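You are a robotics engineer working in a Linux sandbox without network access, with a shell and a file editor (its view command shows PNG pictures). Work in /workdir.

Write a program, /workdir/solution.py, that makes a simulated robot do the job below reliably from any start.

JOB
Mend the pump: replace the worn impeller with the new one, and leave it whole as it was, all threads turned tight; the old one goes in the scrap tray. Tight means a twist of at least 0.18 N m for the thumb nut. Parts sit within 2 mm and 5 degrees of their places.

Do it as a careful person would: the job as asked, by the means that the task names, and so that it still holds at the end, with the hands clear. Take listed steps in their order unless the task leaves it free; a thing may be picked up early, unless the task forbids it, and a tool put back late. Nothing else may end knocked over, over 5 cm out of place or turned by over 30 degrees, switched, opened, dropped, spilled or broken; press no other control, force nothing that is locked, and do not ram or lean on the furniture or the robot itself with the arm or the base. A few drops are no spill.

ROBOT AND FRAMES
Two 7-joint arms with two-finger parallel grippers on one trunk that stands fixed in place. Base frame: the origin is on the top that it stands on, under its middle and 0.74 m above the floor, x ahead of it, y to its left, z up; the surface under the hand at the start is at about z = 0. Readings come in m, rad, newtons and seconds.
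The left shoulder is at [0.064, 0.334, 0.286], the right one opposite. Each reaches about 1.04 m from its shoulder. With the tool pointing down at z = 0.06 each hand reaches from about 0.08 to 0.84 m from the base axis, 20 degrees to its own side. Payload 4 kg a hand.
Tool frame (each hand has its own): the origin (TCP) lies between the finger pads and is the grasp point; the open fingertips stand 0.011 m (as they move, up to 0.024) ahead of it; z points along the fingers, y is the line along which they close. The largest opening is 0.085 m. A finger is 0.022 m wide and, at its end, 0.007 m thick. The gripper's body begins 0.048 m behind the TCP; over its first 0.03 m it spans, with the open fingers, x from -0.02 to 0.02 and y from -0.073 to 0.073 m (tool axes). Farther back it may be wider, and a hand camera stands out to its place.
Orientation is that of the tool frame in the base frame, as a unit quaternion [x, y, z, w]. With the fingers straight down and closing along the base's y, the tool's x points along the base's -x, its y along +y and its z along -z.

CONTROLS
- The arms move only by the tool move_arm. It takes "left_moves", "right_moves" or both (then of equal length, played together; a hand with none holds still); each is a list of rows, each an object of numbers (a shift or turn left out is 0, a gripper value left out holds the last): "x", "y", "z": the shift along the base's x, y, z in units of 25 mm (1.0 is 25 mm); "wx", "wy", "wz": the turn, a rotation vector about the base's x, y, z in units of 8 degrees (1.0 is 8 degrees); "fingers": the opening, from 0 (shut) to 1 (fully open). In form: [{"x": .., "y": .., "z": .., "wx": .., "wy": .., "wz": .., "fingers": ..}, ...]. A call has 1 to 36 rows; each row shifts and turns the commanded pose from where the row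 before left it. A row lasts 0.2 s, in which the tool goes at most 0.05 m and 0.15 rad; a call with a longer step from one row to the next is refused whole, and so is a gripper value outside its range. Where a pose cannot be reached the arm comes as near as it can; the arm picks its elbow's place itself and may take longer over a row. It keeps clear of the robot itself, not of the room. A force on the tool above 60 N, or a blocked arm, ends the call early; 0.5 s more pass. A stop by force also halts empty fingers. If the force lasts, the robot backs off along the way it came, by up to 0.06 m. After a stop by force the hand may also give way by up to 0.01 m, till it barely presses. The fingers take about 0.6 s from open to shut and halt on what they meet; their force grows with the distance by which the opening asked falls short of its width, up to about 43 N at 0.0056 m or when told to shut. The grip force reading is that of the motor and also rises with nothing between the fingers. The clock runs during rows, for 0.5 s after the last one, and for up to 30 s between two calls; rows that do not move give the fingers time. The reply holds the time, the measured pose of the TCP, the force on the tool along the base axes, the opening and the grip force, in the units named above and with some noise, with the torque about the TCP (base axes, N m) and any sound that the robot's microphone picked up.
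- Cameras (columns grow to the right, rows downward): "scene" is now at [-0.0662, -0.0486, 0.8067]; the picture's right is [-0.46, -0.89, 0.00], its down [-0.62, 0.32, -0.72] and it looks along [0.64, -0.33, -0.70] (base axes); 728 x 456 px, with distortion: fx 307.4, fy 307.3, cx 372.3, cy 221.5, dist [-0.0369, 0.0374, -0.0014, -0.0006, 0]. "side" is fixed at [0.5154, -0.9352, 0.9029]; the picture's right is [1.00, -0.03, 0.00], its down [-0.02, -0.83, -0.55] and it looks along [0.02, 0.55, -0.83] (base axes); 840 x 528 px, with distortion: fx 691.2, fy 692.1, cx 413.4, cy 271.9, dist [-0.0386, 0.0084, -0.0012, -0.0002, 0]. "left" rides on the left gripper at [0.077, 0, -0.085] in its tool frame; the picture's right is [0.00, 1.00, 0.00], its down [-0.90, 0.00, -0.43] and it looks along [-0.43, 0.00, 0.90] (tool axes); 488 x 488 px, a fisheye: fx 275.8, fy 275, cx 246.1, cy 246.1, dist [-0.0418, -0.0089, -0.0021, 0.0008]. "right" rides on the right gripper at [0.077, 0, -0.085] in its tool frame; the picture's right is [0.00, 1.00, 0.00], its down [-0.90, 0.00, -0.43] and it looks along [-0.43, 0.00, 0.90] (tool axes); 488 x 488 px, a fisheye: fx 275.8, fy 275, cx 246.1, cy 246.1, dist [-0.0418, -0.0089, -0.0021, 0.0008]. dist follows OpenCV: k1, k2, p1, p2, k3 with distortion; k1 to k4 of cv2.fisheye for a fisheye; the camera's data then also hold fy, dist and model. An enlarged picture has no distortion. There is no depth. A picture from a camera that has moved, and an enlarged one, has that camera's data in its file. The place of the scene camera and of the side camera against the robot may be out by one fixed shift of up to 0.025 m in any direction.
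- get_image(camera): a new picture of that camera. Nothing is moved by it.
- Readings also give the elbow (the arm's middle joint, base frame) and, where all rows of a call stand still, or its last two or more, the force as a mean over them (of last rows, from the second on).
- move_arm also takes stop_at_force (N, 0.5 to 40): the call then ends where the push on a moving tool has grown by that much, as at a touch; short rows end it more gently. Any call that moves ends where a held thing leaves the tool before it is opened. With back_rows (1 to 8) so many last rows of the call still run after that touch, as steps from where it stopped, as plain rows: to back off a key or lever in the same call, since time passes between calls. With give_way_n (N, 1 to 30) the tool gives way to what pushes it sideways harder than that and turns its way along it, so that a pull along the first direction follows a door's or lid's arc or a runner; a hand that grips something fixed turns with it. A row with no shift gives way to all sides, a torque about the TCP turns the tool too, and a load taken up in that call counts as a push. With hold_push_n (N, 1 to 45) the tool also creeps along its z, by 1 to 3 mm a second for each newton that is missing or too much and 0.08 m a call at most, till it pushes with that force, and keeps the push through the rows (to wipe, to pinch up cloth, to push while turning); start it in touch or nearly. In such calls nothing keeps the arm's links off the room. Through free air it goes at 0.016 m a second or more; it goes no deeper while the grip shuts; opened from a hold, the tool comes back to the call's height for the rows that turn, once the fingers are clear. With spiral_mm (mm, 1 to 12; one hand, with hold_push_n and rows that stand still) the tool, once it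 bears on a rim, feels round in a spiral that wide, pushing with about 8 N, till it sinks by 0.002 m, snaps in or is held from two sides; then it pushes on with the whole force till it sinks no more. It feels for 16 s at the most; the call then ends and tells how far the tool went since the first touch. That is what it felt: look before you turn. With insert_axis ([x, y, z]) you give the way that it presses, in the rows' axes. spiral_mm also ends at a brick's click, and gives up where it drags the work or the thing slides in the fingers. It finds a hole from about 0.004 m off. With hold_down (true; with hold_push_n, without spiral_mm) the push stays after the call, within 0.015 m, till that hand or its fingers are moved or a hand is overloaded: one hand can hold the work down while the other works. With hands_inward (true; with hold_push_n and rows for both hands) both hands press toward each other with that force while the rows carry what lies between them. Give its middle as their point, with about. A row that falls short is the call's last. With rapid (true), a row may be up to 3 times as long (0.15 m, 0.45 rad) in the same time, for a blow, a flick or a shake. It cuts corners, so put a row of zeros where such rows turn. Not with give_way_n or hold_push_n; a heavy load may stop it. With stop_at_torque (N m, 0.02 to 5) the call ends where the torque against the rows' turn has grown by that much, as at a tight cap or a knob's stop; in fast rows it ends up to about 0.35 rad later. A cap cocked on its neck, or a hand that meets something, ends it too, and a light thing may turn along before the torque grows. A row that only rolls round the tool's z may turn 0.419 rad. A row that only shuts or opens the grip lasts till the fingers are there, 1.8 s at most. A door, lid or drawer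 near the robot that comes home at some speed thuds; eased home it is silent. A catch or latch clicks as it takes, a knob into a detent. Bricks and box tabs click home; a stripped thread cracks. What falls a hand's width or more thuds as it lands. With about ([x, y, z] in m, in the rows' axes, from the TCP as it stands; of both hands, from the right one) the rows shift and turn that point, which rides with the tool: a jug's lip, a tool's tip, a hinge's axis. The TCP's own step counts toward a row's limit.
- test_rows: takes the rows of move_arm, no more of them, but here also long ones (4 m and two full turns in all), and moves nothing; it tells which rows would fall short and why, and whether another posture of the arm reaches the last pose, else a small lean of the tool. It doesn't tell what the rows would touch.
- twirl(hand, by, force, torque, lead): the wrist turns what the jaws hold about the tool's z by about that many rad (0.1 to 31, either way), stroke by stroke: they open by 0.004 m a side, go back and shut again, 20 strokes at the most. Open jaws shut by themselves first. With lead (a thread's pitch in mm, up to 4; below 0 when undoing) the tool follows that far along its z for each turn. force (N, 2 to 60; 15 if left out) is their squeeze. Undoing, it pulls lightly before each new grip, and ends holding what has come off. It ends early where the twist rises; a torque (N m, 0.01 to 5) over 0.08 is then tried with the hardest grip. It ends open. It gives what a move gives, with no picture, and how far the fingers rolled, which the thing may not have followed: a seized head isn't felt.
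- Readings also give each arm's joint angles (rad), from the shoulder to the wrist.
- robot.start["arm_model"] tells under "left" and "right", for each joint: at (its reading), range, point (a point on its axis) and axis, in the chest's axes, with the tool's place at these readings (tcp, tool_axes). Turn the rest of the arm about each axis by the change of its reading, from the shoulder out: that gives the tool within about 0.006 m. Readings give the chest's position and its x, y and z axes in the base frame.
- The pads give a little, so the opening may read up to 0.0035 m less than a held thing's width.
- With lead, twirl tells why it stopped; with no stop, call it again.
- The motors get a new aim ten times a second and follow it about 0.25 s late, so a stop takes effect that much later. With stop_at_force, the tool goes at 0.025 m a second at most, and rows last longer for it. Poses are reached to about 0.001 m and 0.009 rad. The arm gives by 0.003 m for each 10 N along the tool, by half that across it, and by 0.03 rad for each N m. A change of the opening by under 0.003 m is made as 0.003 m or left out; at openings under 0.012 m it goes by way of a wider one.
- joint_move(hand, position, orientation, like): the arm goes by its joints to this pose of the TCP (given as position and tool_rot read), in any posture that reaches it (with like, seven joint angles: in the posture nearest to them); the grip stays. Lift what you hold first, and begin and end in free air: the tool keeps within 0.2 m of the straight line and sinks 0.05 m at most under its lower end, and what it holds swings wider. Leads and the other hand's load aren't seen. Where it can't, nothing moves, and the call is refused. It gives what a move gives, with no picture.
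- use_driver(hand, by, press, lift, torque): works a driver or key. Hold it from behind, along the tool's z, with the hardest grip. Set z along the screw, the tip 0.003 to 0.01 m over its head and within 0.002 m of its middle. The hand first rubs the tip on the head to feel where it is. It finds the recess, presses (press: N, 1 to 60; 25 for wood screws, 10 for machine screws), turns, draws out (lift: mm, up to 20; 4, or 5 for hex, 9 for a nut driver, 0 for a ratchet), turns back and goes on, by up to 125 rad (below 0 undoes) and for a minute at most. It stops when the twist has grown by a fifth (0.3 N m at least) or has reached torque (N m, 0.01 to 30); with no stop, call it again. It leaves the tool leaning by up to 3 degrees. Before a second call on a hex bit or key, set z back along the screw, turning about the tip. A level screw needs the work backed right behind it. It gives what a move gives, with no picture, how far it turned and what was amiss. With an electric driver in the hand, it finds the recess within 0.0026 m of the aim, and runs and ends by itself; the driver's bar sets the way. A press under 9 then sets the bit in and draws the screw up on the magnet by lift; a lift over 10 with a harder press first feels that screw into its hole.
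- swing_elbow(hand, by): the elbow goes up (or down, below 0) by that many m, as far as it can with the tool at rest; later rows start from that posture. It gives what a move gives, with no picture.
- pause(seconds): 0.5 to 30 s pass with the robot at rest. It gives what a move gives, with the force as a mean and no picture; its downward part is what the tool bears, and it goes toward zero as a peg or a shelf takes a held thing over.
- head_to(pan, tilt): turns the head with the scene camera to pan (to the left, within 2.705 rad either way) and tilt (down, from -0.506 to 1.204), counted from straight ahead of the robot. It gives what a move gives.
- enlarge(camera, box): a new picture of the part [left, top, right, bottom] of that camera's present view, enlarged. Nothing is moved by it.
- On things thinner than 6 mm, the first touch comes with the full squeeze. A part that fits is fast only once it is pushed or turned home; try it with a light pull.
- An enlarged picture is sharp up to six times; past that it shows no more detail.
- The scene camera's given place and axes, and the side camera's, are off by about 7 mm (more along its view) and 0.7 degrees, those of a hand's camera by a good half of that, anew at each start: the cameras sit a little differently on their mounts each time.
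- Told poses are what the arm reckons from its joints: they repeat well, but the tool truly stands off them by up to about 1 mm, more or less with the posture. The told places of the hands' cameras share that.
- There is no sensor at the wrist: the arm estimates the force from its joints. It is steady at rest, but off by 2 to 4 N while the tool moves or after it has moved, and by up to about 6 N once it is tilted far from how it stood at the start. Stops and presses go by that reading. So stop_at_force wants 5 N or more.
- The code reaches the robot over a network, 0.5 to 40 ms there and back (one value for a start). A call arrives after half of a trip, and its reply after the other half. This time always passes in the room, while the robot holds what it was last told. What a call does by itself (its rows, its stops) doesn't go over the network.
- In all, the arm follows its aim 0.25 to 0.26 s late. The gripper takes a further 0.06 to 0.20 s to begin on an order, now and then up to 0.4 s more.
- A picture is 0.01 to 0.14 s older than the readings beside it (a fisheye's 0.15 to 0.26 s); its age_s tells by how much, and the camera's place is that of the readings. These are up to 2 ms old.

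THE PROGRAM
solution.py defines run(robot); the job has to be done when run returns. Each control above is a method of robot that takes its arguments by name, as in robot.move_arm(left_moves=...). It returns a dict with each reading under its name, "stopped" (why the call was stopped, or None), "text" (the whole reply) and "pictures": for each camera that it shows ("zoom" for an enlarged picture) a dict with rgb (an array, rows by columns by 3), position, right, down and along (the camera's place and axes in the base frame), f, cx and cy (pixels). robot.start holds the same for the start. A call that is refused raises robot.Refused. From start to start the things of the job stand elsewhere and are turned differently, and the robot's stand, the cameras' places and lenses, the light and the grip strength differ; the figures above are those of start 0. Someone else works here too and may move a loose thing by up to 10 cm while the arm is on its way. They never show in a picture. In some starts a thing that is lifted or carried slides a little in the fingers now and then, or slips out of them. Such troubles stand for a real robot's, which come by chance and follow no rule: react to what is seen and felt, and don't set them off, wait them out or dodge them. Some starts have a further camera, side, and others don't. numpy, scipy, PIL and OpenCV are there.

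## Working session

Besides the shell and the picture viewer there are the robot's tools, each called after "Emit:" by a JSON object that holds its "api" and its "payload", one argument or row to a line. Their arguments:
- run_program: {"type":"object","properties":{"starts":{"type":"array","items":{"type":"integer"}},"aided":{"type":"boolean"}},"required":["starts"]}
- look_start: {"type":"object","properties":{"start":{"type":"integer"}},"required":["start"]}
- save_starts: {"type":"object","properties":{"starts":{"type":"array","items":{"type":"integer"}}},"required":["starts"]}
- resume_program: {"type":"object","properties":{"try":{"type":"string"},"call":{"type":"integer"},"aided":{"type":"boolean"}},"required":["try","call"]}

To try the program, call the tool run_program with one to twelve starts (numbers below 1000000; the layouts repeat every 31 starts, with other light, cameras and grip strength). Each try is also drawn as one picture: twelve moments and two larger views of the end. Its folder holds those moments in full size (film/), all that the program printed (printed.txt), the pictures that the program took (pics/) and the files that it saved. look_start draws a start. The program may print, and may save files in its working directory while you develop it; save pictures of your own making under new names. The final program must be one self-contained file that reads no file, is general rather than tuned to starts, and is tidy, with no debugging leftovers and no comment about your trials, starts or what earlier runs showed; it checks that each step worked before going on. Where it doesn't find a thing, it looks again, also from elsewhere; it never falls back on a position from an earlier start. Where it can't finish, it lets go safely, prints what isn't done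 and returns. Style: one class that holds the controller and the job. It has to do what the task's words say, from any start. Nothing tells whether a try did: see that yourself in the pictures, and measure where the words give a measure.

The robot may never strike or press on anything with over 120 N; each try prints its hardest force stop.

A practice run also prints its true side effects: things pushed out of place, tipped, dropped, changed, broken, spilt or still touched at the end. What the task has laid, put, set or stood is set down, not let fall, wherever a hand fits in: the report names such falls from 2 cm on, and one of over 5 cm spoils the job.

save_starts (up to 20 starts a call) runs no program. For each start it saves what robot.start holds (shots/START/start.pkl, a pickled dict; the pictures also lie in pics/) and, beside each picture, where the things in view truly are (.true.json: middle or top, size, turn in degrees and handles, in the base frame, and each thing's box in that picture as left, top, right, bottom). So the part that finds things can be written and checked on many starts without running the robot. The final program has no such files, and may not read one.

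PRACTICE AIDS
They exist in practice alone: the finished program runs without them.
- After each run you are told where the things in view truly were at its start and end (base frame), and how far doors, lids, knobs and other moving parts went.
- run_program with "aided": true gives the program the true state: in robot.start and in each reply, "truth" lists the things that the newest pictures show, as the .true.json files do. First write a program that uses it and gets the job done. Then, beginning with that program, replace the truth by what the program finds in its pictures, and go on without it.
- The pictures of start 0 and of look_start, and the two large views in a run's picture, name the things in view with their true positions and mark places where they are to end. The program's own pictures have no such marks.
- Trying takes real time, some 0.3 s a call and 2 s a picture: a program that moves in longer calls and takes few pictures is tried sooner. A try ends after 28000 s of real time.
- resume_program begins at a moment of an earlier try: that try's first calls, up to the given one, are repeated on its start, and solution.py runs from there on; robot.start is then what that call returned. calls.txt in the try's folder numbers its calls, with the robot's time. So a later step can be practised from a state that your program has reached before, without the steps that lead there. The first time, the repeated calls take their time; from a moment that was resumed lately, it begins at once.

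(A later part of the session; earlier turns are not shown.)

View /workdir/v/m.png

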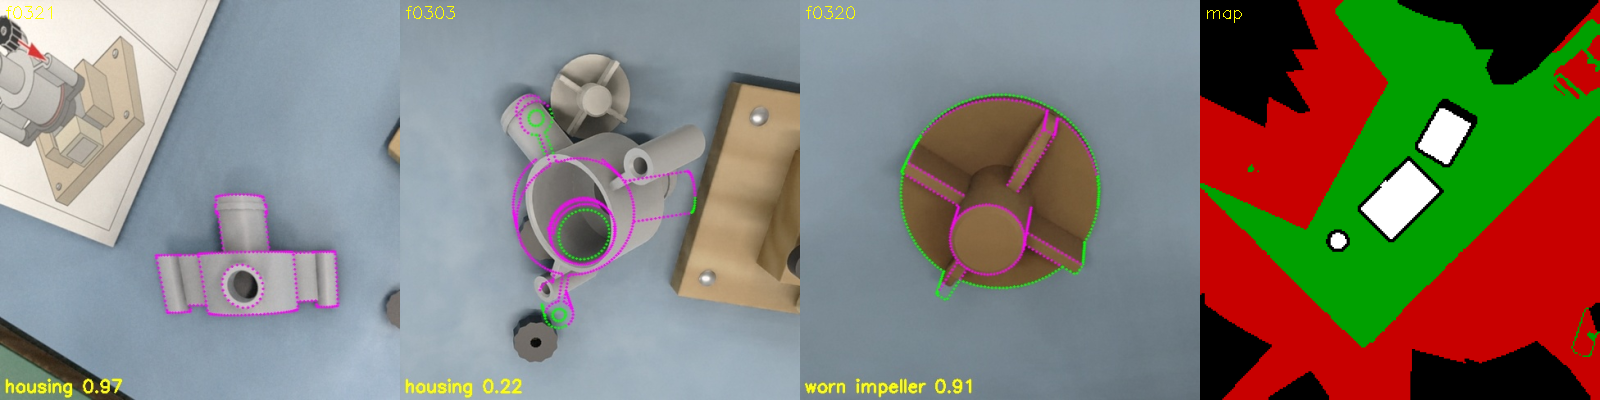

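```bash
cd /workdir && ls && wc -l src/*.py && cat src/a_geom.py
```

```text
a_geom_dimfit.py
base.py
build.py
cam.py
dev.py
dimfit.py
dims.json
drops.json
ed.py
exp_head.py
lst.py
mm.py
models_dev.py
mont.py
pics
resume.txt
runs
shots
solution.py
src
src_v1
start0
t1.py
t10.py
t11.py
t2.py
t3.py
t4.py
t5.py
t6.py
t7.py
t8.py
t9.py
v
  448 src/a_geom.py
  180 src/b_parts.py
   76 src/c_spy.py
  884 src/d_job.py
 1588 total
from contextlib import suppress
from functools import lru_cache
from itertools import product

import cv2
import numpy as np
from scipy.spatial import ConvexHull
from scipy.spatial.transform import Rotation

MM = 0.001
CELL = 4 * MM
UP = np.array([0.0, 0.0, 1.0])
DOWN = np.diag([-1.0, 1.0, -1.0])


# ---------------------------------------------------------------- frames

def turn(vector):
    """The rotation matrix of a rotation vector."""
    return Rotation.from_rotvec(np.asarray(vector, float)).as_matrix()


def turn_of(matrix):
    """The rotation vector of a rotation matrix."""
    return Rotation.from_matrix(matrix).as_rotvec()


def frame(place=(0, 0, 0), axes=np.eye(3)):
    pose = np.eye(4)
    pose[:3, :3], pose[:3, 3] = axes, place
    return pose


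def level(place, yaw=0.0):
    return frame(place, turn(UP * yaw))


def apply(pose, points):
    return np.asarray(points, float) @ pose[:3, :3].T + pose[:3, 3]


def inverse(pose):
    return frame(-pose[:3, :3].T @ pose[:3, 3], pose[:3, :3].T)


def shifted(pose, by):
    return frame(pose[:3, 3] + by, pose[:3, :3])


def yaw_of(pose):
    return np.arctan2(pose[1, 0] - pose[0, 1], pose[0, 0] + pose[1, 1])


def heading(tool):
    """The yaw of a tool that points more or less down."""
    return yaw_of(tool @ frame(axes=DOWN))


def pointing_down(place, yaw, lean=0.0):
    """A tool pose; a positive lean raises the camera's side."""
    return frame(place, turn(UP * yaw) @ DOWN @ turn([0, lean, 0]))


def between(start, end):
    """The shift and the rotation vector that lead from one pose to another."""
    return (end - start)[:3, 3], turn_of(end[:3, :3] @ start[:3, :3].T)


def row_of(shift, turning):
    """A row for move_arm from a shift in m and a rotation vector in rad."""
    return dict(zip(("x", "y", "z", "wx", "wy", "wz"), np.r_[shift / 0.025, turning / np.radians(8)].tolist()))


def swing(start, end):
    """The shortest rotation that takes one direction to another."""
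    axis = np.cross(start, end)
    return turn(unit(axis) * np.arctan2(norm(axis), start @ end))


def tilt_of(pose):
    return np.arccos(np.clip(pose[2, 2], -1, 1))


def wrap(angle):
    return (angle + np.pi) % (2 * np.pi) - np.pi


def unit(vectors):
    return vectors / (np.linalg.norm(vectors, axis=-1, keepdims=True) + 1e-12)


def norm(vector):
    return float(np.linalg.norm(vector))


def best(results):
    """Of results that begin with their score, the one that scores highest."""
    return max(results, key=lambda result: result[0])


# ---------------------------------------------------------------- solids

def solid(points, colour, marks=True):
    """A convex solid from corner points in mm; `marks` tells whether its edges are fit to measure by."""
    points = np.asarray(points, float) * MM
    hull = ConvexHull(points)
    planes = hull.equations
    face, corner = np.indices(hull.neighbors.shape).reshape(2, -1)
    other = hull.neighbors.ravel()
    real = (face < other) & ((planes[face, :3] * planes[other, :3]).sum(1) < 0.99999)
    face, corner, other = face[real], corner[real], other[real]
    middle = (points.min(0) + points.max(0)) / 2
    return dict(points=points, colour=colour, marks=marks, middle=middle,
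                radius=np.linalg.norm(points - middle, axis=1).max(),
                planes=np.unique(planes.round(7), axis=0),
                ends=np.c_[hull.simplices[face, (corner + 1) % 3], hull.simplices[face, (corner + 2) % 3]],
                sides=np.stack([planes[face, :3], planes[other, :3]], 1))


def block(x, y, z):
    return np.array([(i, j, k) for i in x for j in y for k in z], float)


def drum(*rings, at=(0, 0), sides=40):
    """Corner points of a round body given as (radius, height) rings."""
    angle = np.arange(sides) * 2 * np.pi / sides
    grow = 2 / (1 + np.cos(np.pi / sides))
    return np.vstack([np.c_[at[0] + r * grow * np.cos(angle), at[1] + r * grow * np.sin(angle), np.full(sides, z)]
                      for r, z in rings])


def spun(points, degrees):
    return points @ turn(UP * np.radians(degrees)).T


def cast(origin, rays, bodies):
    """For each ray the distance, colour, normal and body index of the first of (solids, pose) that it meets."""
    depth = np.full(len(rays), np.inf)
    colour, normal = np.zeros((2, len(rays), 3))
    owner = np.full(len(rays), -1)
    for index, (solids, pose) in enumerate(bodies):
        start, ways = apply(inverse(pose), origin), rays @ pose[:3, :3]
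        for part in solids:
            to = part["middle"] - start
            near = np.flatnonzero(to @ to - (ways @ to) ** 2 < part["radius"] ** 2)
            if not len(near):
                continue
            rate = ways[near] @ part["planes"][:, :3].T
            reach = -(part["planes"][:, :3] @ start + part["planes"][:, 3]) / np.where(rate == 0, 1e-12, rate)
            entries = np.where(rate < 0, reach, -np.inf)
            entry = entries.max(1)
            hit = (entry > 0) & (entry < np.where(rate >= 0, reach, np.inf).min(1)) & (entry < depth[near])
            near = near[hit]
            depth[near], colour[near], owner[near] = entry[hit], part["colour"], index
            normal[near] = part["planes"][entries[hit].argmax(1), :3] @ pose[:3, :3].T
    return depth, colour, normal, owner


def distance(points, bodies):
    """For each point a lower bound of its distance from the bodies (below 0 inside)."""
    gap = np.full(len(points), np.inf)
    for solids, pose in bodies:
        local = apply(inverse(pose), points)
        for part in solids:
            gap = np.minimum(gap, (local @ part["planes"][:, :3].T + part["planes"][:, 3]).max(1))
    return gap


def joined(bodies):
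    """The solids of several (solids, pose) as one body."""
    return [solid(apply(pose, part["points"]) / MM, part["colour"], part["marks"])
            for solids, pose in bodies for part in solids]


def corners(solids):
    return np.vstack([part["points"] for part in solids])


def skin(solids):
    """Points along all edges of a body."""
    return np.vstack([np.linspace(*part["points"][part["ends"].T], 5).reshape(-1, 3) for part in solids])


# ---------------------------------------------------------------- pictures

def picture(data, mount=np.eye(4), own=(), light=1.0):
    """A camera's picture, evened out for the light, with its corrected pose and the robot's own bodies in view."""
    axes = Rotation.from_matrix(np.array([data["right"], data["down"], data["along"]], float).T).as_matrix()
    told = frame(data["position"], axes)
    return dict(rgb=(data["rgb"] / light).astype(np.float32), told=told, pose=told @ mount, own=list(own),
                focal=np.array([data["f"], data.get("fy", data["f"])]), centre=np.array([data["cx"], data["cy"]]),
                dist=np.array(data.get("dist", np.zeros(5)), float), fisheye=data.get("model") == "fisheye")


def project(pic, points):
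    local = apply(inverse(pic["pose"]), np.reshape(points, (-1, 3)))
    k = pic["dist"]
    if pic["fisheye"]:
        radius = np.hypot(local[:, 0], local[:, 1]) + 1e-12
        angle = np.arctan2(radius, local[:, 2])
        bent = angle * np.polyval([*k[3::-1], 1], np.minimum(angle, 1.5) ** 2)
        flat = local[:, :2] * (bent / radius)[:, None]
    else:
        flat = np.clip(local[:, :2] / np.maximum(local[:, 2:], 1e-6), -9, 9)
        x, y = flat.T
        rr = x * x + y * y
        flat = (flat * np.polyval([k[4], k[1], k[0], 1], np.minimum(rr, 3))[:, None]
                + np.c_[2 * k[2] * x * y + k[3] * (rr + 2 * x * x), 2 * k[3] * x * y + k[2] * (rr + 2 * y * y)])
    return flat * pic["focal"] + pic["centre"]


def rays_of(pic, pixels):
    flat = (np.reshape(pixels, (-1, 2)) - pic["centre"]) / pic["focal"]
    if pic["fisheye"]:
        bent = np.linalg.norm(flat, axis=1) + 1e-12
        angle = bent
        for _ in range(8):
            angle = bent / np.polyval([*pic["dist"][3::-1], 1], np.minimum(angle, 1.5) ** 2)
        local = np.c_[flat * (np.sin(angle) / bent)[:, None], np.cos(angle)]
    else:
        flat = cv2.undistortPoints(flat[:, None], np.eye(3), pic["dist"])[:, 0]
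        local = unit(np.c_[flat, np.ones(len(flat))])
    return local @ pic["pose"][:3, :3].T


def inside(pic, pixels, margin=2):
    height, width = pic["rgb"].shape[:2]
    within = ((pixels >= margin) & (pixels <= [width - 1 - margin, height - 1 - margin])).all(-1)
    if pic["fisheye"]:
        within &= np.linalg.norm(pixels - pic["centre"], axis=-1) < 0.56 * width - margin
    return within


def sample(image, pixels):
    pixels = np.asarray(pixels, np.float32)
    return cv2.remap(image, pixels[..., 0], pixels[..., 1], cv2.INTER_LINEAR, borderMode=cv2.BORDER_REPLICATE)


def pixel_size(pic, point):
    return norm(point - pic["pose"][:3, 3]) / pic["focal"][0]


# ---------------------------------------------------------------- fitting a model's edges to pictures

def outline(pic, solids, pose, others, ground):
    """Points on the edges that a body shows in a picture, with their normals and the colour step across them."""
    eye = pic["pose"][:3, 3]
    local_eye = apply(inverse(pose), eye)
    size = pixel_size(pic, apply(pose, solids[0]["middle"]))
    points, ways = [], []
    for part in solids:
        if not part["marks"]:
            continue
        a, b = part["points"][part["ends"].T]
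        facing = (part["sides"] * (local_eye - a)[:, None]).sum(2) > 0
        crease = (part["sides"][:, 0] * part["sides"][:, 1]).sum(1) < 0.8
        shown = np.flatnonzero((facing[:, 0] != facing[:, 1]) | (facing.all(1) & crease))
        counts = np.ceil(np.linalg.norm(b - a, axis=1)[shown] / (5 * size)).astype(int)
        edge = np.repeat(shown, counts)
        share = (np.arange(len(edge)) - np.repeat(np.cumsum(counts) - counts, counts) + 0.5) / np.repeat(counts, counts)
        points.append(a[edge] + share[:, None] * (b - a)[edge])
        ways.append(unit(b - a)[edge])
    points, ways = apply(pose, np.vstack(points)), np.vstack(ways) @ pose[:3, :3].T
    pixels = project(pic, points)
    along = project(pic, points + ways * size) - pixels
    keep = inside(pic, pixels, 4) & (np.linalg.norm(along, axis=1) > 0.15)
    bodies = [(solids, pose), *others, *pic["own"]]
    depth = cast(eye, unit(points - eye), bodies)[0]
    keep &= depth > np.linalg.norm(points - eye, axis=1) - 0.25 * MM
    points, pixels, across = points[keep], pixels[keep], unit(along[keep]) @ [[0, 1], [-1, 0]]
    if not len(points):
        return points, pixels, across, np.zeros((0, 3))
    near, far = (cast(eye, rays_of(pic, pixels + side * across), bodies) for side in (-1.2, 1.2))
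    for hit in (near, far):
        hit[1][hit[3] < 0] = ground
    step = np.log(far[1] + 15) - np.log(near[1] + 15)
    jump = np.abs(np.minimum(near[0], 9) - np.minimum(far[0], 9)) > 4 * MM + 6 * size
    keep = (np.linalg.norm(step, axis=1) > 0.1) | ((near[2] * far[2]).sum(1) < 0.8) | jump
    return points[keep], pixels[keep], across[keep], step[keep]


def edge_offsets(pic, pixels, across, step, reach):
    """How far along its normal each outline point has to go to the best edge within `reach` px, and its weight."""
    span = np.arange(-int(reach) - 2, int(reach) + 3)
    line = pixels[:, None] + span[None, :, None] * across[:, None]
    along = across @ [[0, 1], [-1, 0]]
    profile = sum(sample(pic["rgb"], line + side * along[:, None]) for side in (-2, -1, 0, 1, 2)) / 5
    slope = profile[:, 2:] - profile[:, :-2]
    strength = np.linalg.norm(slope, axis=2)
    contrast = strength / np.sqrt(profile[:, 1:-1].mean(2) + 12)
    expected = np.linalg.norm(step, axis=1) > 0.25
    agree = (unit(slope) * unit(step)[:, None]).sum(2)
    merit = np.sqrt(contrast) * np.where(expected[:, None], np.clip(0.75 + agree, 0.3, 1), 1)
    merit *= np.exp(-0.7 * (span[1:-1] / reach) ** 2)
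    peak = (strength[:, 1:-1] >= strength[:, :-2]) & (strength[:, 1:-1] > strength[:, 2:])
    edge = np.where(peak, merit[:, 1:-1], 0).argmax(1) + 1
    rows = np.arange(len(edge))
    low, mid, high = (strength[rows, edge + i] for i in (-1, 0, 1))
    offset = span[1:-1][edge] + np.clip(0.5 * (low - high) / (low - 2 * mid + high - 1e-6), -0.5, 0.5)
    weight = np.clip((contrast[rows, edge] - 0.5) / 2.5, 0, 1) * peak.any(1) * np.where(expected, 1, 0.5)
    return offset, weight


def fit(solids, pose, pics, sigma, ground, others=(), reach=4 * MM, axes=np.eye(3), mount=None):
    """Fits a body's pose to its edges in the pictures.

    sigma: how far the pose may be off, along and about `axes`. With `mount`, the camera's mount is
    fitted as well, in place. Returns the share of the outline that lies on an edge, and the pose.
    """
    prior, moved = pose, np.zeros(12)
    spread = np.r_[sigma, [4 * MM] * 3, [0.008] * 3] if mount is not None else np.r_[sigma, [1e-9] * 6]
    share = 0.0
    for shrink in (1, 1, 0.6, 0.4, 0.25, 0.15, 0.1, 0):
        rows, gaps, weights, widths, sure = [], [], [], [], []
        for pic in pics:
            points, pixels, across, step = outline(pic, solids, pose, others, ground)
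            if len(points) < 8:
                continue
            size = pixel_size(pic, points.mean(0))
            width = max(3.0, reach * shrink / size)
            offset, weight = edge_offsets(pic, pixels, across, step, width)
            pull = np.stack([((project(pic, points + d) - pixels) * across).sum(1) for d in np.eye(3) * 1e-5], 1) / 1e-5
            seen, local_pull = apply(inverse(pic["pose"]), points), pull @ pic["pose"][:3, :3]
            rows.append(np.c_[pull @ axes, np.cross(points - pose[:3, 3], pull) @ axes,
                              -local_pull, -np.cross(seen, local_pull)])
            gaps.append(offset)
            weights.append(weight)
            widths.append(np.full(len(offset), width))
            sure.append((np.abs(offset) < max(1.2, 0.45 * MM / size)) & (weight > 0.04))
        if not rows:
            return 0.0, prior
        rows, gaps, weights, widths, sure = (np.concatenate(x) for x in (rows, gaps, weights, widths, sure))
        share = sure.sum() / max(len(sure), 25)
        change = np.zeros(12)
        for soft in (1.0, 0.6, 0.4, 0.3, 0.25):
            trust = weights / (1 + ((gaps - rows @ change) / (soft * widths)) ** 2) ** 2 / (0.5 * widths) ** 2
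            scaled = rows * spread
            change = spread * np.linalg.solve(scaled.T @ (scaled * trust[:, None]) + np.eye(12),
                                              scaled.T @ (gaps * trust) - moved / spread)
        moved += change
        pose = frame(pose[:3, 3] + axes @ change[:3], turn(axes @ change[3:6]) @ pose[:3, :3])
        if mount is not None:
            mount[:] = mount @ frame(change[6:9], turn(change[9:]))
            for pic in pics:
                pic["pose"] = pic["told"] @ mount
    return share, pose


# ---------------------------------------------------------------- searching a picture for a model

def tones(rgb):
    """Brightness and two hue values, on a scale on which a change of the light is a small shift."""
    values = (np.log(rgb + 15) @ [[0.2, 1, -0.5], [0.2, 0, 1], [0.2, -1, -0.5]]).astype(np.float32)
    return cv2.GaussianBlur(values, (0, 0), 0.7) if values.ndim == 3 else values


def likeness(solids, pose, pic, ground, others=()):
    """From -1 to 1: how far the body's upper faces show its own colours rather than those of what is behind it."""
    eye, box = pic["pose"][:3, 3], project(pic, apply(pose, corners(solids)))
    pixels = np.dstack(np.meshgrid(*np.linspace(box.min(0), box.max(0), 50).T)).reshape(-1, 2)
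    pixels = pixels[inside(pic, pixels)]
    if len(pixels) < 100:
        return 0.0
    rays = rays_of(pic, pixels)
    front, back = cast(eye, rays, [(solids, pose)]), cast(eye, rays, [*others, *pic["own"]])
    back[1][back[3] < 0] = ground
    seen = tones(sample(pic["rgb"], pixels[None])[0])
    errors = [np.min([(((seen - tones(np.hypot(hit[1], glare)) + [0.1, 0, 0]) / [0.25, 0.08, 0.08]) ** 2).sum(1)
                      + glare / 30 for glare in (0, 40, 70, 100, 130)], 0) for hit in (front, back)]
    votes = np.clip((np.minimum(errors[1], 25) - errors[0]) / 2, -1, 1) * (front[0] < back[0]) * (front[2][:, 2] > 0.4)
    return votes.sum() / max(np.abs(votes).sum(), 50)


def grid(middle, cell, count):
    """A level square of (2 * count + 1)^2 points; the first index runs along x."""
    x, y = np.mgrid[-count:count + 1, -count:count + 1] * cell
    return middle + np.dstack([x, y, 0 * x])


def colours_at(pic, points, others):
    """The picture's colours at a grid of points, and where these are in view and not hidden by known bodies."""
    eye, flat = pic["pose"][:3, 3], points.reshape(-1, 3)
    pixels = project(pic, flat)
    shown = inside(pic, pixels) & (cast(eye, unit(flat - eye), [*others, *pic["own"]])[3] < 0)
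    return sample(pic["rgb"], pixels.reshape(*points.shape[:2], 2)), shown.reshape(points.shape[:2])


def heights_of(bodies, points):
    """The height of the bodies' upper surface at a grid of points; nan beside them."""
    eye = points.mean((0, 1)) + 50 * UP
    rays = unit(points.reshape(-1, 3) - eye)
    depth = cast(eye, rays, bodies)[0]
    return np.where(np.isfinite(depth), eye[2] + rays[:, 2] * depth, np.nan).reshape(points.shape[:2])


def gaps_to(taken):
    """For each cell of a map, its distance from the nearest taken cell."""
    return cv2.distanceTransform((~taken).astype(np.uint8), cv2.DIST_L2, 5) * CELL


def light_on(pic, solids, pose):
    """How much brighter than its model a body shows in a picture, for red, green and blue."""
    eye, points = pic["pose"][:3, 3], grid(pose[:3, 3], 0.004, 40)
    seen, shown = colours_at(pic, points, [])
    _, colour, normal, _ = cast(eye, unit(points[shown] - eye), [(solids, pose)])
    lit = (normal[:, 2] > 0.7) & (colour.mean(1) > 100)
    return np.median(seen[shown][lit] / colour[lit], 0)


def search(solids, rests, pic, middle, radius, ground, others=()):
    """Slides renderings of a body in its resting poses over a picture; returns (score, pose), best first."""
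    eye, points = pic["pose"][:3, 3], np.vstack([apply(rest, corners(solids)) for rest in rests])
    extent = np.linalg.norm(points[:, :2], axis=1).max()
    cell, stride = extent / 13, max(0.05, 0.4 * extent)
    half, slide = 20, int(stride / cell) + 1
    backdrop, found = (120, 120, 120) if ground is None else ground, []
    for spot in grid(np.r_[middle[:2], 0], 2 * stride, int(radius / stride / 2 + 0.5)).reshape(-1, 3):
        centre = spot + UP * (points[:, 2].min() + points[:, 2].max()) / 2
        if norm((spot - middle)[:2]) > radius + stride:
            continue
        patch, shown = colours_at(pic, grid(centre, cell, half + slide), others)
        if shown[half:-half, half:-half].mean() < 0.05:
            continue
        patch[~shown] = backdrop
        patch, rays = tones(patch), unit(grid(centre, cell, half).reshape(-1, 3) - eye)
        for rest in rests:
            _, colour, normal, owner = cast(eye, rays, [(solids, shifted(rest, spot))])
            colour *= 0.75 + 0.25 * normal[:, 2:]
            mask = (owner == 0).reshape(2 * half + 1, -1).astype(np.float32)
            colour[owner < 0] = backdrop
            if ground is not None:
                mask = cv2.dilate(mask, cv2.getStructuringElement(cv2.MORPH_ELLIPSE, (9, 9)))
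            model = tones(colour.reshape(*mask.shape, 3))
            brighter = cv2.matchTemplate(patch[..., 0].copy(), mask, cv2.TM_CCORR) - (model[..., 0] * mask).sum()
            error = cv2.matchTemplate(patch, model, cv2.TM_SQDIFF, mask=mask) - 0.9 * brighter ** 2 / mask.sum()
            score = 1 - error / (model[mask > 0].var(0).sum() * mask.sum())
            top = np.unravel_index(score.argmax(), score.shape)
            found.append((float(score[top]), shifted(rest, spot + np.r_[np.array(top) - slide, 0] * cell)))
    return sorted(found, key=lambda hit: -hit[0])


def apart(hits, gap):
    """The best hit of each place."""
    kept = []
    for score, pose in hits:
        if all(norm((pose - other)[:2, 3]) > gap for _, other in kept):
            kept.append((score, pose))
    return kept
```

```bash
cd /workdir && cat src/b_parts.py
```

```text
# ---------------------------------------------------------------- the things of the job (mm)
# The pump's frame has its origin on the table under the shaft, x along the board and y along the outlet.

WOOD, BLACK, GREY, RED = (143, 117, 81), (43, 41, 39), (133, 132, 130), (144, 45, 34)
CREAM, BROWN, STEEL, HOLE = (169, 165, 152), (112, 72, 38), (150, 148, 145), (22, 22, 22)
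BRASS = (190, 140, 25)
STUDS = ((-50, -13.4), (50, -13.4))


def pump_solids():
    parts = [solid(block((-85, 85), (-55, 55), (0, 16)), WOOD),
             solid(block((-21, 21), (-51, -20), (19, 51)), (168, 157, 118)),
             solid(block((-32, 32), (-22, 22), (16, 50)), (60, 57, 54), marks=False),
             solid(drum((34, 66), (34, 72)), BLACK),
             solid(drum((30, 72), (30, 75)), RED),
             solid(drum((26, 74), (26, 75.05)), HOLE),
             solid(drum((25, 74), (25, 79)), BLACK, marks=False),
             solid(drum((6, 78), (6, 80), sides=20), STEEL),
             solid(drum((2.5, 78), (2.5, 93.2), (1.7, 94), sides=16), STEEL)]
    for x, y in STUDS:
        parts += [solid(block((0.64 * x, 0.98 * x), (-30, 30), (16, 49)), WOOD),
                  solid(block((0, x), (y - 7, y + 7), (66, 72)), BLACK),
                  solid(drum((7.5, 66), (7.5, 75), at=(x, y), sides=20), BLACK),
                  solid(drum((3, 74), (3, 122), (2, 123), at=(x, y), sides=16), STEEL)]
    return parts


def housing_solids():
    parts = [solid(drum((29.1, 0), (29.1, 34)), GREY),
             solid(drum((14, 30), (14, 64)), GREY),
             solid(drum((15, 56), (15, 60)), GREY),
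             solid(drum((11.5, 60), (11.5, 64.05)), HOLE),
             solid(drum((26, -0.05), (26, 4)), (95, 95, 95)),
             solid(drum((10.5, 20), (10.5, 61), at=(0, -17), sides=24) @ turn([-np.pi / 2, 0, 0]).T, GREY)]
    for x, y in STUDS:
        parts += [solid(drum((7.5, 0), (7.5, 34), at=(x, y), sides=24), GREY),
                  solid(drum((3.5, -0.05), (3.5, 34.05), at=(x, y), sides=16), HOLE),
                  solid(spun(block((0.5 * x, 0.94 * x), (-1.5, 1.5), (4, 33.9)), -0.3 * x), GREY)]
    return parts


def nut_solids():
    ridge = np.vstack([spun(block((-r, r), (0,), (3, 14)), angle) for r, angle in ((12.1, -15), (13, 0), (12.1, 15))])
    return ([solid(spun(ridge, angle), BLACK) for angle in range(0, 180, 30)]
            + [solid(drum((8, 0), (8, 3.5), sides=24), BRASS), solid(drum((3.2, -0.05), (3.2, 14.05), sides=12), HOLE)])


def impeller_solids(colour):
    return ([solid(drum((20, 0), (20, 3)), colour), solid(drum((7, 1), (7, 25), sides=24), colour)]
            + [solid(spun(block((-20, 20), (-1.2, 1.2), (1, 14.4)), angle), colour) for angle in (0, 90)])


def tray_solids():
    parts = [solid(block((-57, 57), (-42, 42), (0, 4)), RED, marks=False)]
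    for thick, angle in product((0.1, 3), (0, 180)):
        parts += [solid(spun(wall, angle), RED, marks=thick < 1) for wall in
                  (block((-56, 56), (44.5 - thick, 44.5), (0, 25)), block((59.5 - thick, 59.5), (-41, 41), (0, 25)))]
    return parts


def finger_reach(width):
    """How far the fingertips stand ahead of the TCP at this opening."""
    return 0.024 - 0.013 * (width / 0.085) ** 2


@lru_cache
def gripper_solids(width):
    """The gripper with its camera and wrist, in the tool frame."""
    half, tip = width / 2 / MM, finger_reach(width) / MM
    pad = block((-11.3, 11.3), (half, half + 7.8), (tip - 38, tip + 0.3))
    link = np.vstack([block((-8, 8), (half + 5, half + 11), (tip - 12,)),
                      block((-15, 15), (half + 1, half + 30), (tip - 48,)),
                      block((-15, 15), (40, 58 + 0.35 * half), (-80,))])
    knuckle = np.vstack([block((-20, 20), (half + 1, half + 14), (tip - 41,)), block((-20, 20), (5, 20), (-80,))])
    shapes = [spun(shape, angle) for shape in (pad, link, knuckle) for angle in (0, 180)]
    shapes += [np.vstack([block((-20, 20), (-38, 38), (-48,)), drum((40, -110), (48, -300), sides=12)]),
               block((40, 105), (-22, 22), (-125, -89)), block((-65, 85), (-45, 45), (-185, -130))]
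    return [solid(shape, BLACK, marks=False) for shape in shapes]


@lru_cache
def gripper_points(width):
    """Points along the gripper's edges and all over the side of it that faces ahead, in the tool frame."""
    points = grid(np.zeros(3), 5 * MM, 22)
    points[..., 2] = heights_of([(gripper_solids(width), np.eye(4))], points)
    return np.vstack([points[np.isfinite(points[..., 2])], skin(gripper_solids(width))])


def resting(solids, tilt, side, yaws):
    """The poses of a body that lies on the table, tilted by so many degrees with that side of it on top."""
    up = spun(turn([0, np.radians(tilt), 0]) @ UP, side)
    axes = swing(up, UP) if tilt < 180 else DOWN
    points = corners(solids) @ axes.T
    middle = axes @ UP * corners(solids)[:, 2].max() / 2
    return [level((0, 0, 0), yaw) @ frame(-np.r_[middle[:2], points[:, 2].min()], axes) for yaw in np.radians(yaws)]


def part(solids, yaws, seat=(0, 0, 0), grip=0, holds=((0, 0, 0),), spins=(0,), tipped=()):
    """What is known of a thing.

    yaws: those to search for; seat: its place on the pump; grip: the TCP's height over its foot;
    holds: its round stretches (from, to, width), the usual one first; spins: turns about its axis that a
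    fit starts from; tipped: (tilt, side) of the ways in which it may lie after a fall.
    """
    points = corners(solids)
    return dict(solids=solids, seat=level(np.array(seat) * MM), grip=grip * MM, holds=np.array(holds) * MM,
                width=holds[0][2] * MM, spins=np.radians(spins), upright=resting(solids, 0, 0, yaws),
                tipped=[pose for tilt, side in tipped
                        for pose in resting(solids, tilt, side, range(0, 360, 20) if tilt < 180 else yaws)],
                radius=np.linalg.norm(points[:, :2], axis=1).max(), height=points[:, 2].max())


NUTS = ("first nut", "second nut")
PARTS = {"pump": part(pump_solids(), range(0, 360, 20)),
         "tray": part(tray_solids(), range(0, 180, 15)),
         "housing": part(housing_solids(), range(0, 360, 15), (0, 0, 75), 60, ((38, 64, 28), (2, 32, 58)),
                         (0, 150, -150),
                         tipped=((128, -39), (128, -141), (90, -33), (90, -147), (90, 90), (117, 90), (145, 30),
                                 (145, 150), (180, 0))),
         **{name: part(impeller_solids(colour), (0,), (0, 0, 80), 39.5, ((15, 25, 14), (0, 3, 40)), (0, 30, 60),
                       tipped=((127, 45), (90, 0), (180, 0)))
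            for name, colour in (("worn impeller", BROWN), ("new impeller", CREAM))},
         **{name: part(nut_solids(), (0,), (*stud, 109), 24.8, ((3, 14, 25.5),), (0, 10, 20),
                       tipped=((90, 15), (180, 0)))
            for name, stud in zip(NUTS, STUDS)}}
WHOLE = joined([(PARTS[name]["solids"], PARTS[name]["seat"] @ level((0, 0, 0), np.radians(15) * (name in NUTS)))
                for name in ("pump", "housing", *NUTS)])
FLOORS = (("pump", (85 * MM, 55 * MM), 16 * MM, WOOD), ("tray", (57 * MM, 42 * MM), 4 * MM, RED))
PITCH = 1 * MM
THREAD = 6 * MM
LOBE = np.radians(30)
LEANS = np.radians(np.arange(-36, 55, 9))


def middle_of(name, pose):
    return apply(pose, UP * PARTS[name]["height"] / 2)


def righting(axis):
    """The tool's lean that brings a held thing with this axis (in the tool frame) nearest to upright, and the rest."""
    angle = np.arctan2(axis[0], -axis[2])
    lean = np.clip(angle, LEANS[0], LEANS[-1])
    return lean, abs(angle - lean)


def leaning_grasps(name, pose):
    """Ways to grip a thing however it lies, as (tool pose, width).

    First come those that hold well and from which the thing can be set down nearest to upright.
    """
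    kind, axis = PARTS[name], pose[:3, 2]
    points = apply(pose, corners(kind["solids"]))
    yaws = np.arctan2(axis[1], axis[0]) + np.arange(0, 6.2, np.pi if abs(axis[2]) < 0.96 else np.pi / 6)
    offsets = np.array(list(product(range(-12, 13), (0,), range(0, 14)))) * MM
    found = []
    for (low, high, width), yaw, lean in product(kind["holds"], yaws, LEANS):
        axes = pointing_down((0, 0, 0), yaw, lean)[:3, :3]
        lean_after, rest = righting(axis @ axes)
        up_after = axes @ pointing_down((0, 0, 0), 0, lean_after)[2, :3]
        line, across = apply(pose, np.outer(np.linspace(low, high, 9), UP)), np.cross(axis, axes[:, 1]) * 3 * MM
        tips = line[4] + offsets @ axes.T
        touched = (np.vstack([line - across, line + across]) - tips[:, None]) @ axes
        covered = ((np.abs(touched[..., 0]) < 10.5 * MM) & (touched[..., 2] < -0.5 * MM)).mean(1)
        free, free_after = (tips @ up - 11 * MM * abs(np.sin(tilt)) - (points @ up).min()
                            for up, tilt in ((UP, lean), (up_after, lean_after)))
        merit = (covered + 20 * np.minimum(offsets[:, 2], 7 * MM) - 10 * np.abs(offsets[:, 0])
                 + 150 * np.minimum(free_after - MM / 2, 0) - 3 * max(rest, 0.3) - 0.3 * (abs(lean) + abs(lean_after)))
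        usable = np.flatnonzero((covered > 0.35) & (free > MM) & (free_after > -3 * MM))
        found += [(merit[i], frame(tips[i] - axes[:, 2] * finger_reach(width), axes), width)
                  for i in usable[np.argsort(-merit[usable])][:24:6]]
    return [(grasp, width) for _, grasp, width in sorted(found, key=lambda option: -option[0])]


def settled(name, pose, floor):
    """The pose in which a thing comes to rest that is let go like this, just above a floor."""
    if tilt_of(pose) < 0.8:
        return frame(np.r_[middle_of(name, pose)[:2], floor], swing(pose[:3, 2], UP) @ pose[:3, :3])
    return shifted(pose, UP * (floor - apply(pose, corners(PARTS[name]["solids"]))[:, 2].min()))
```

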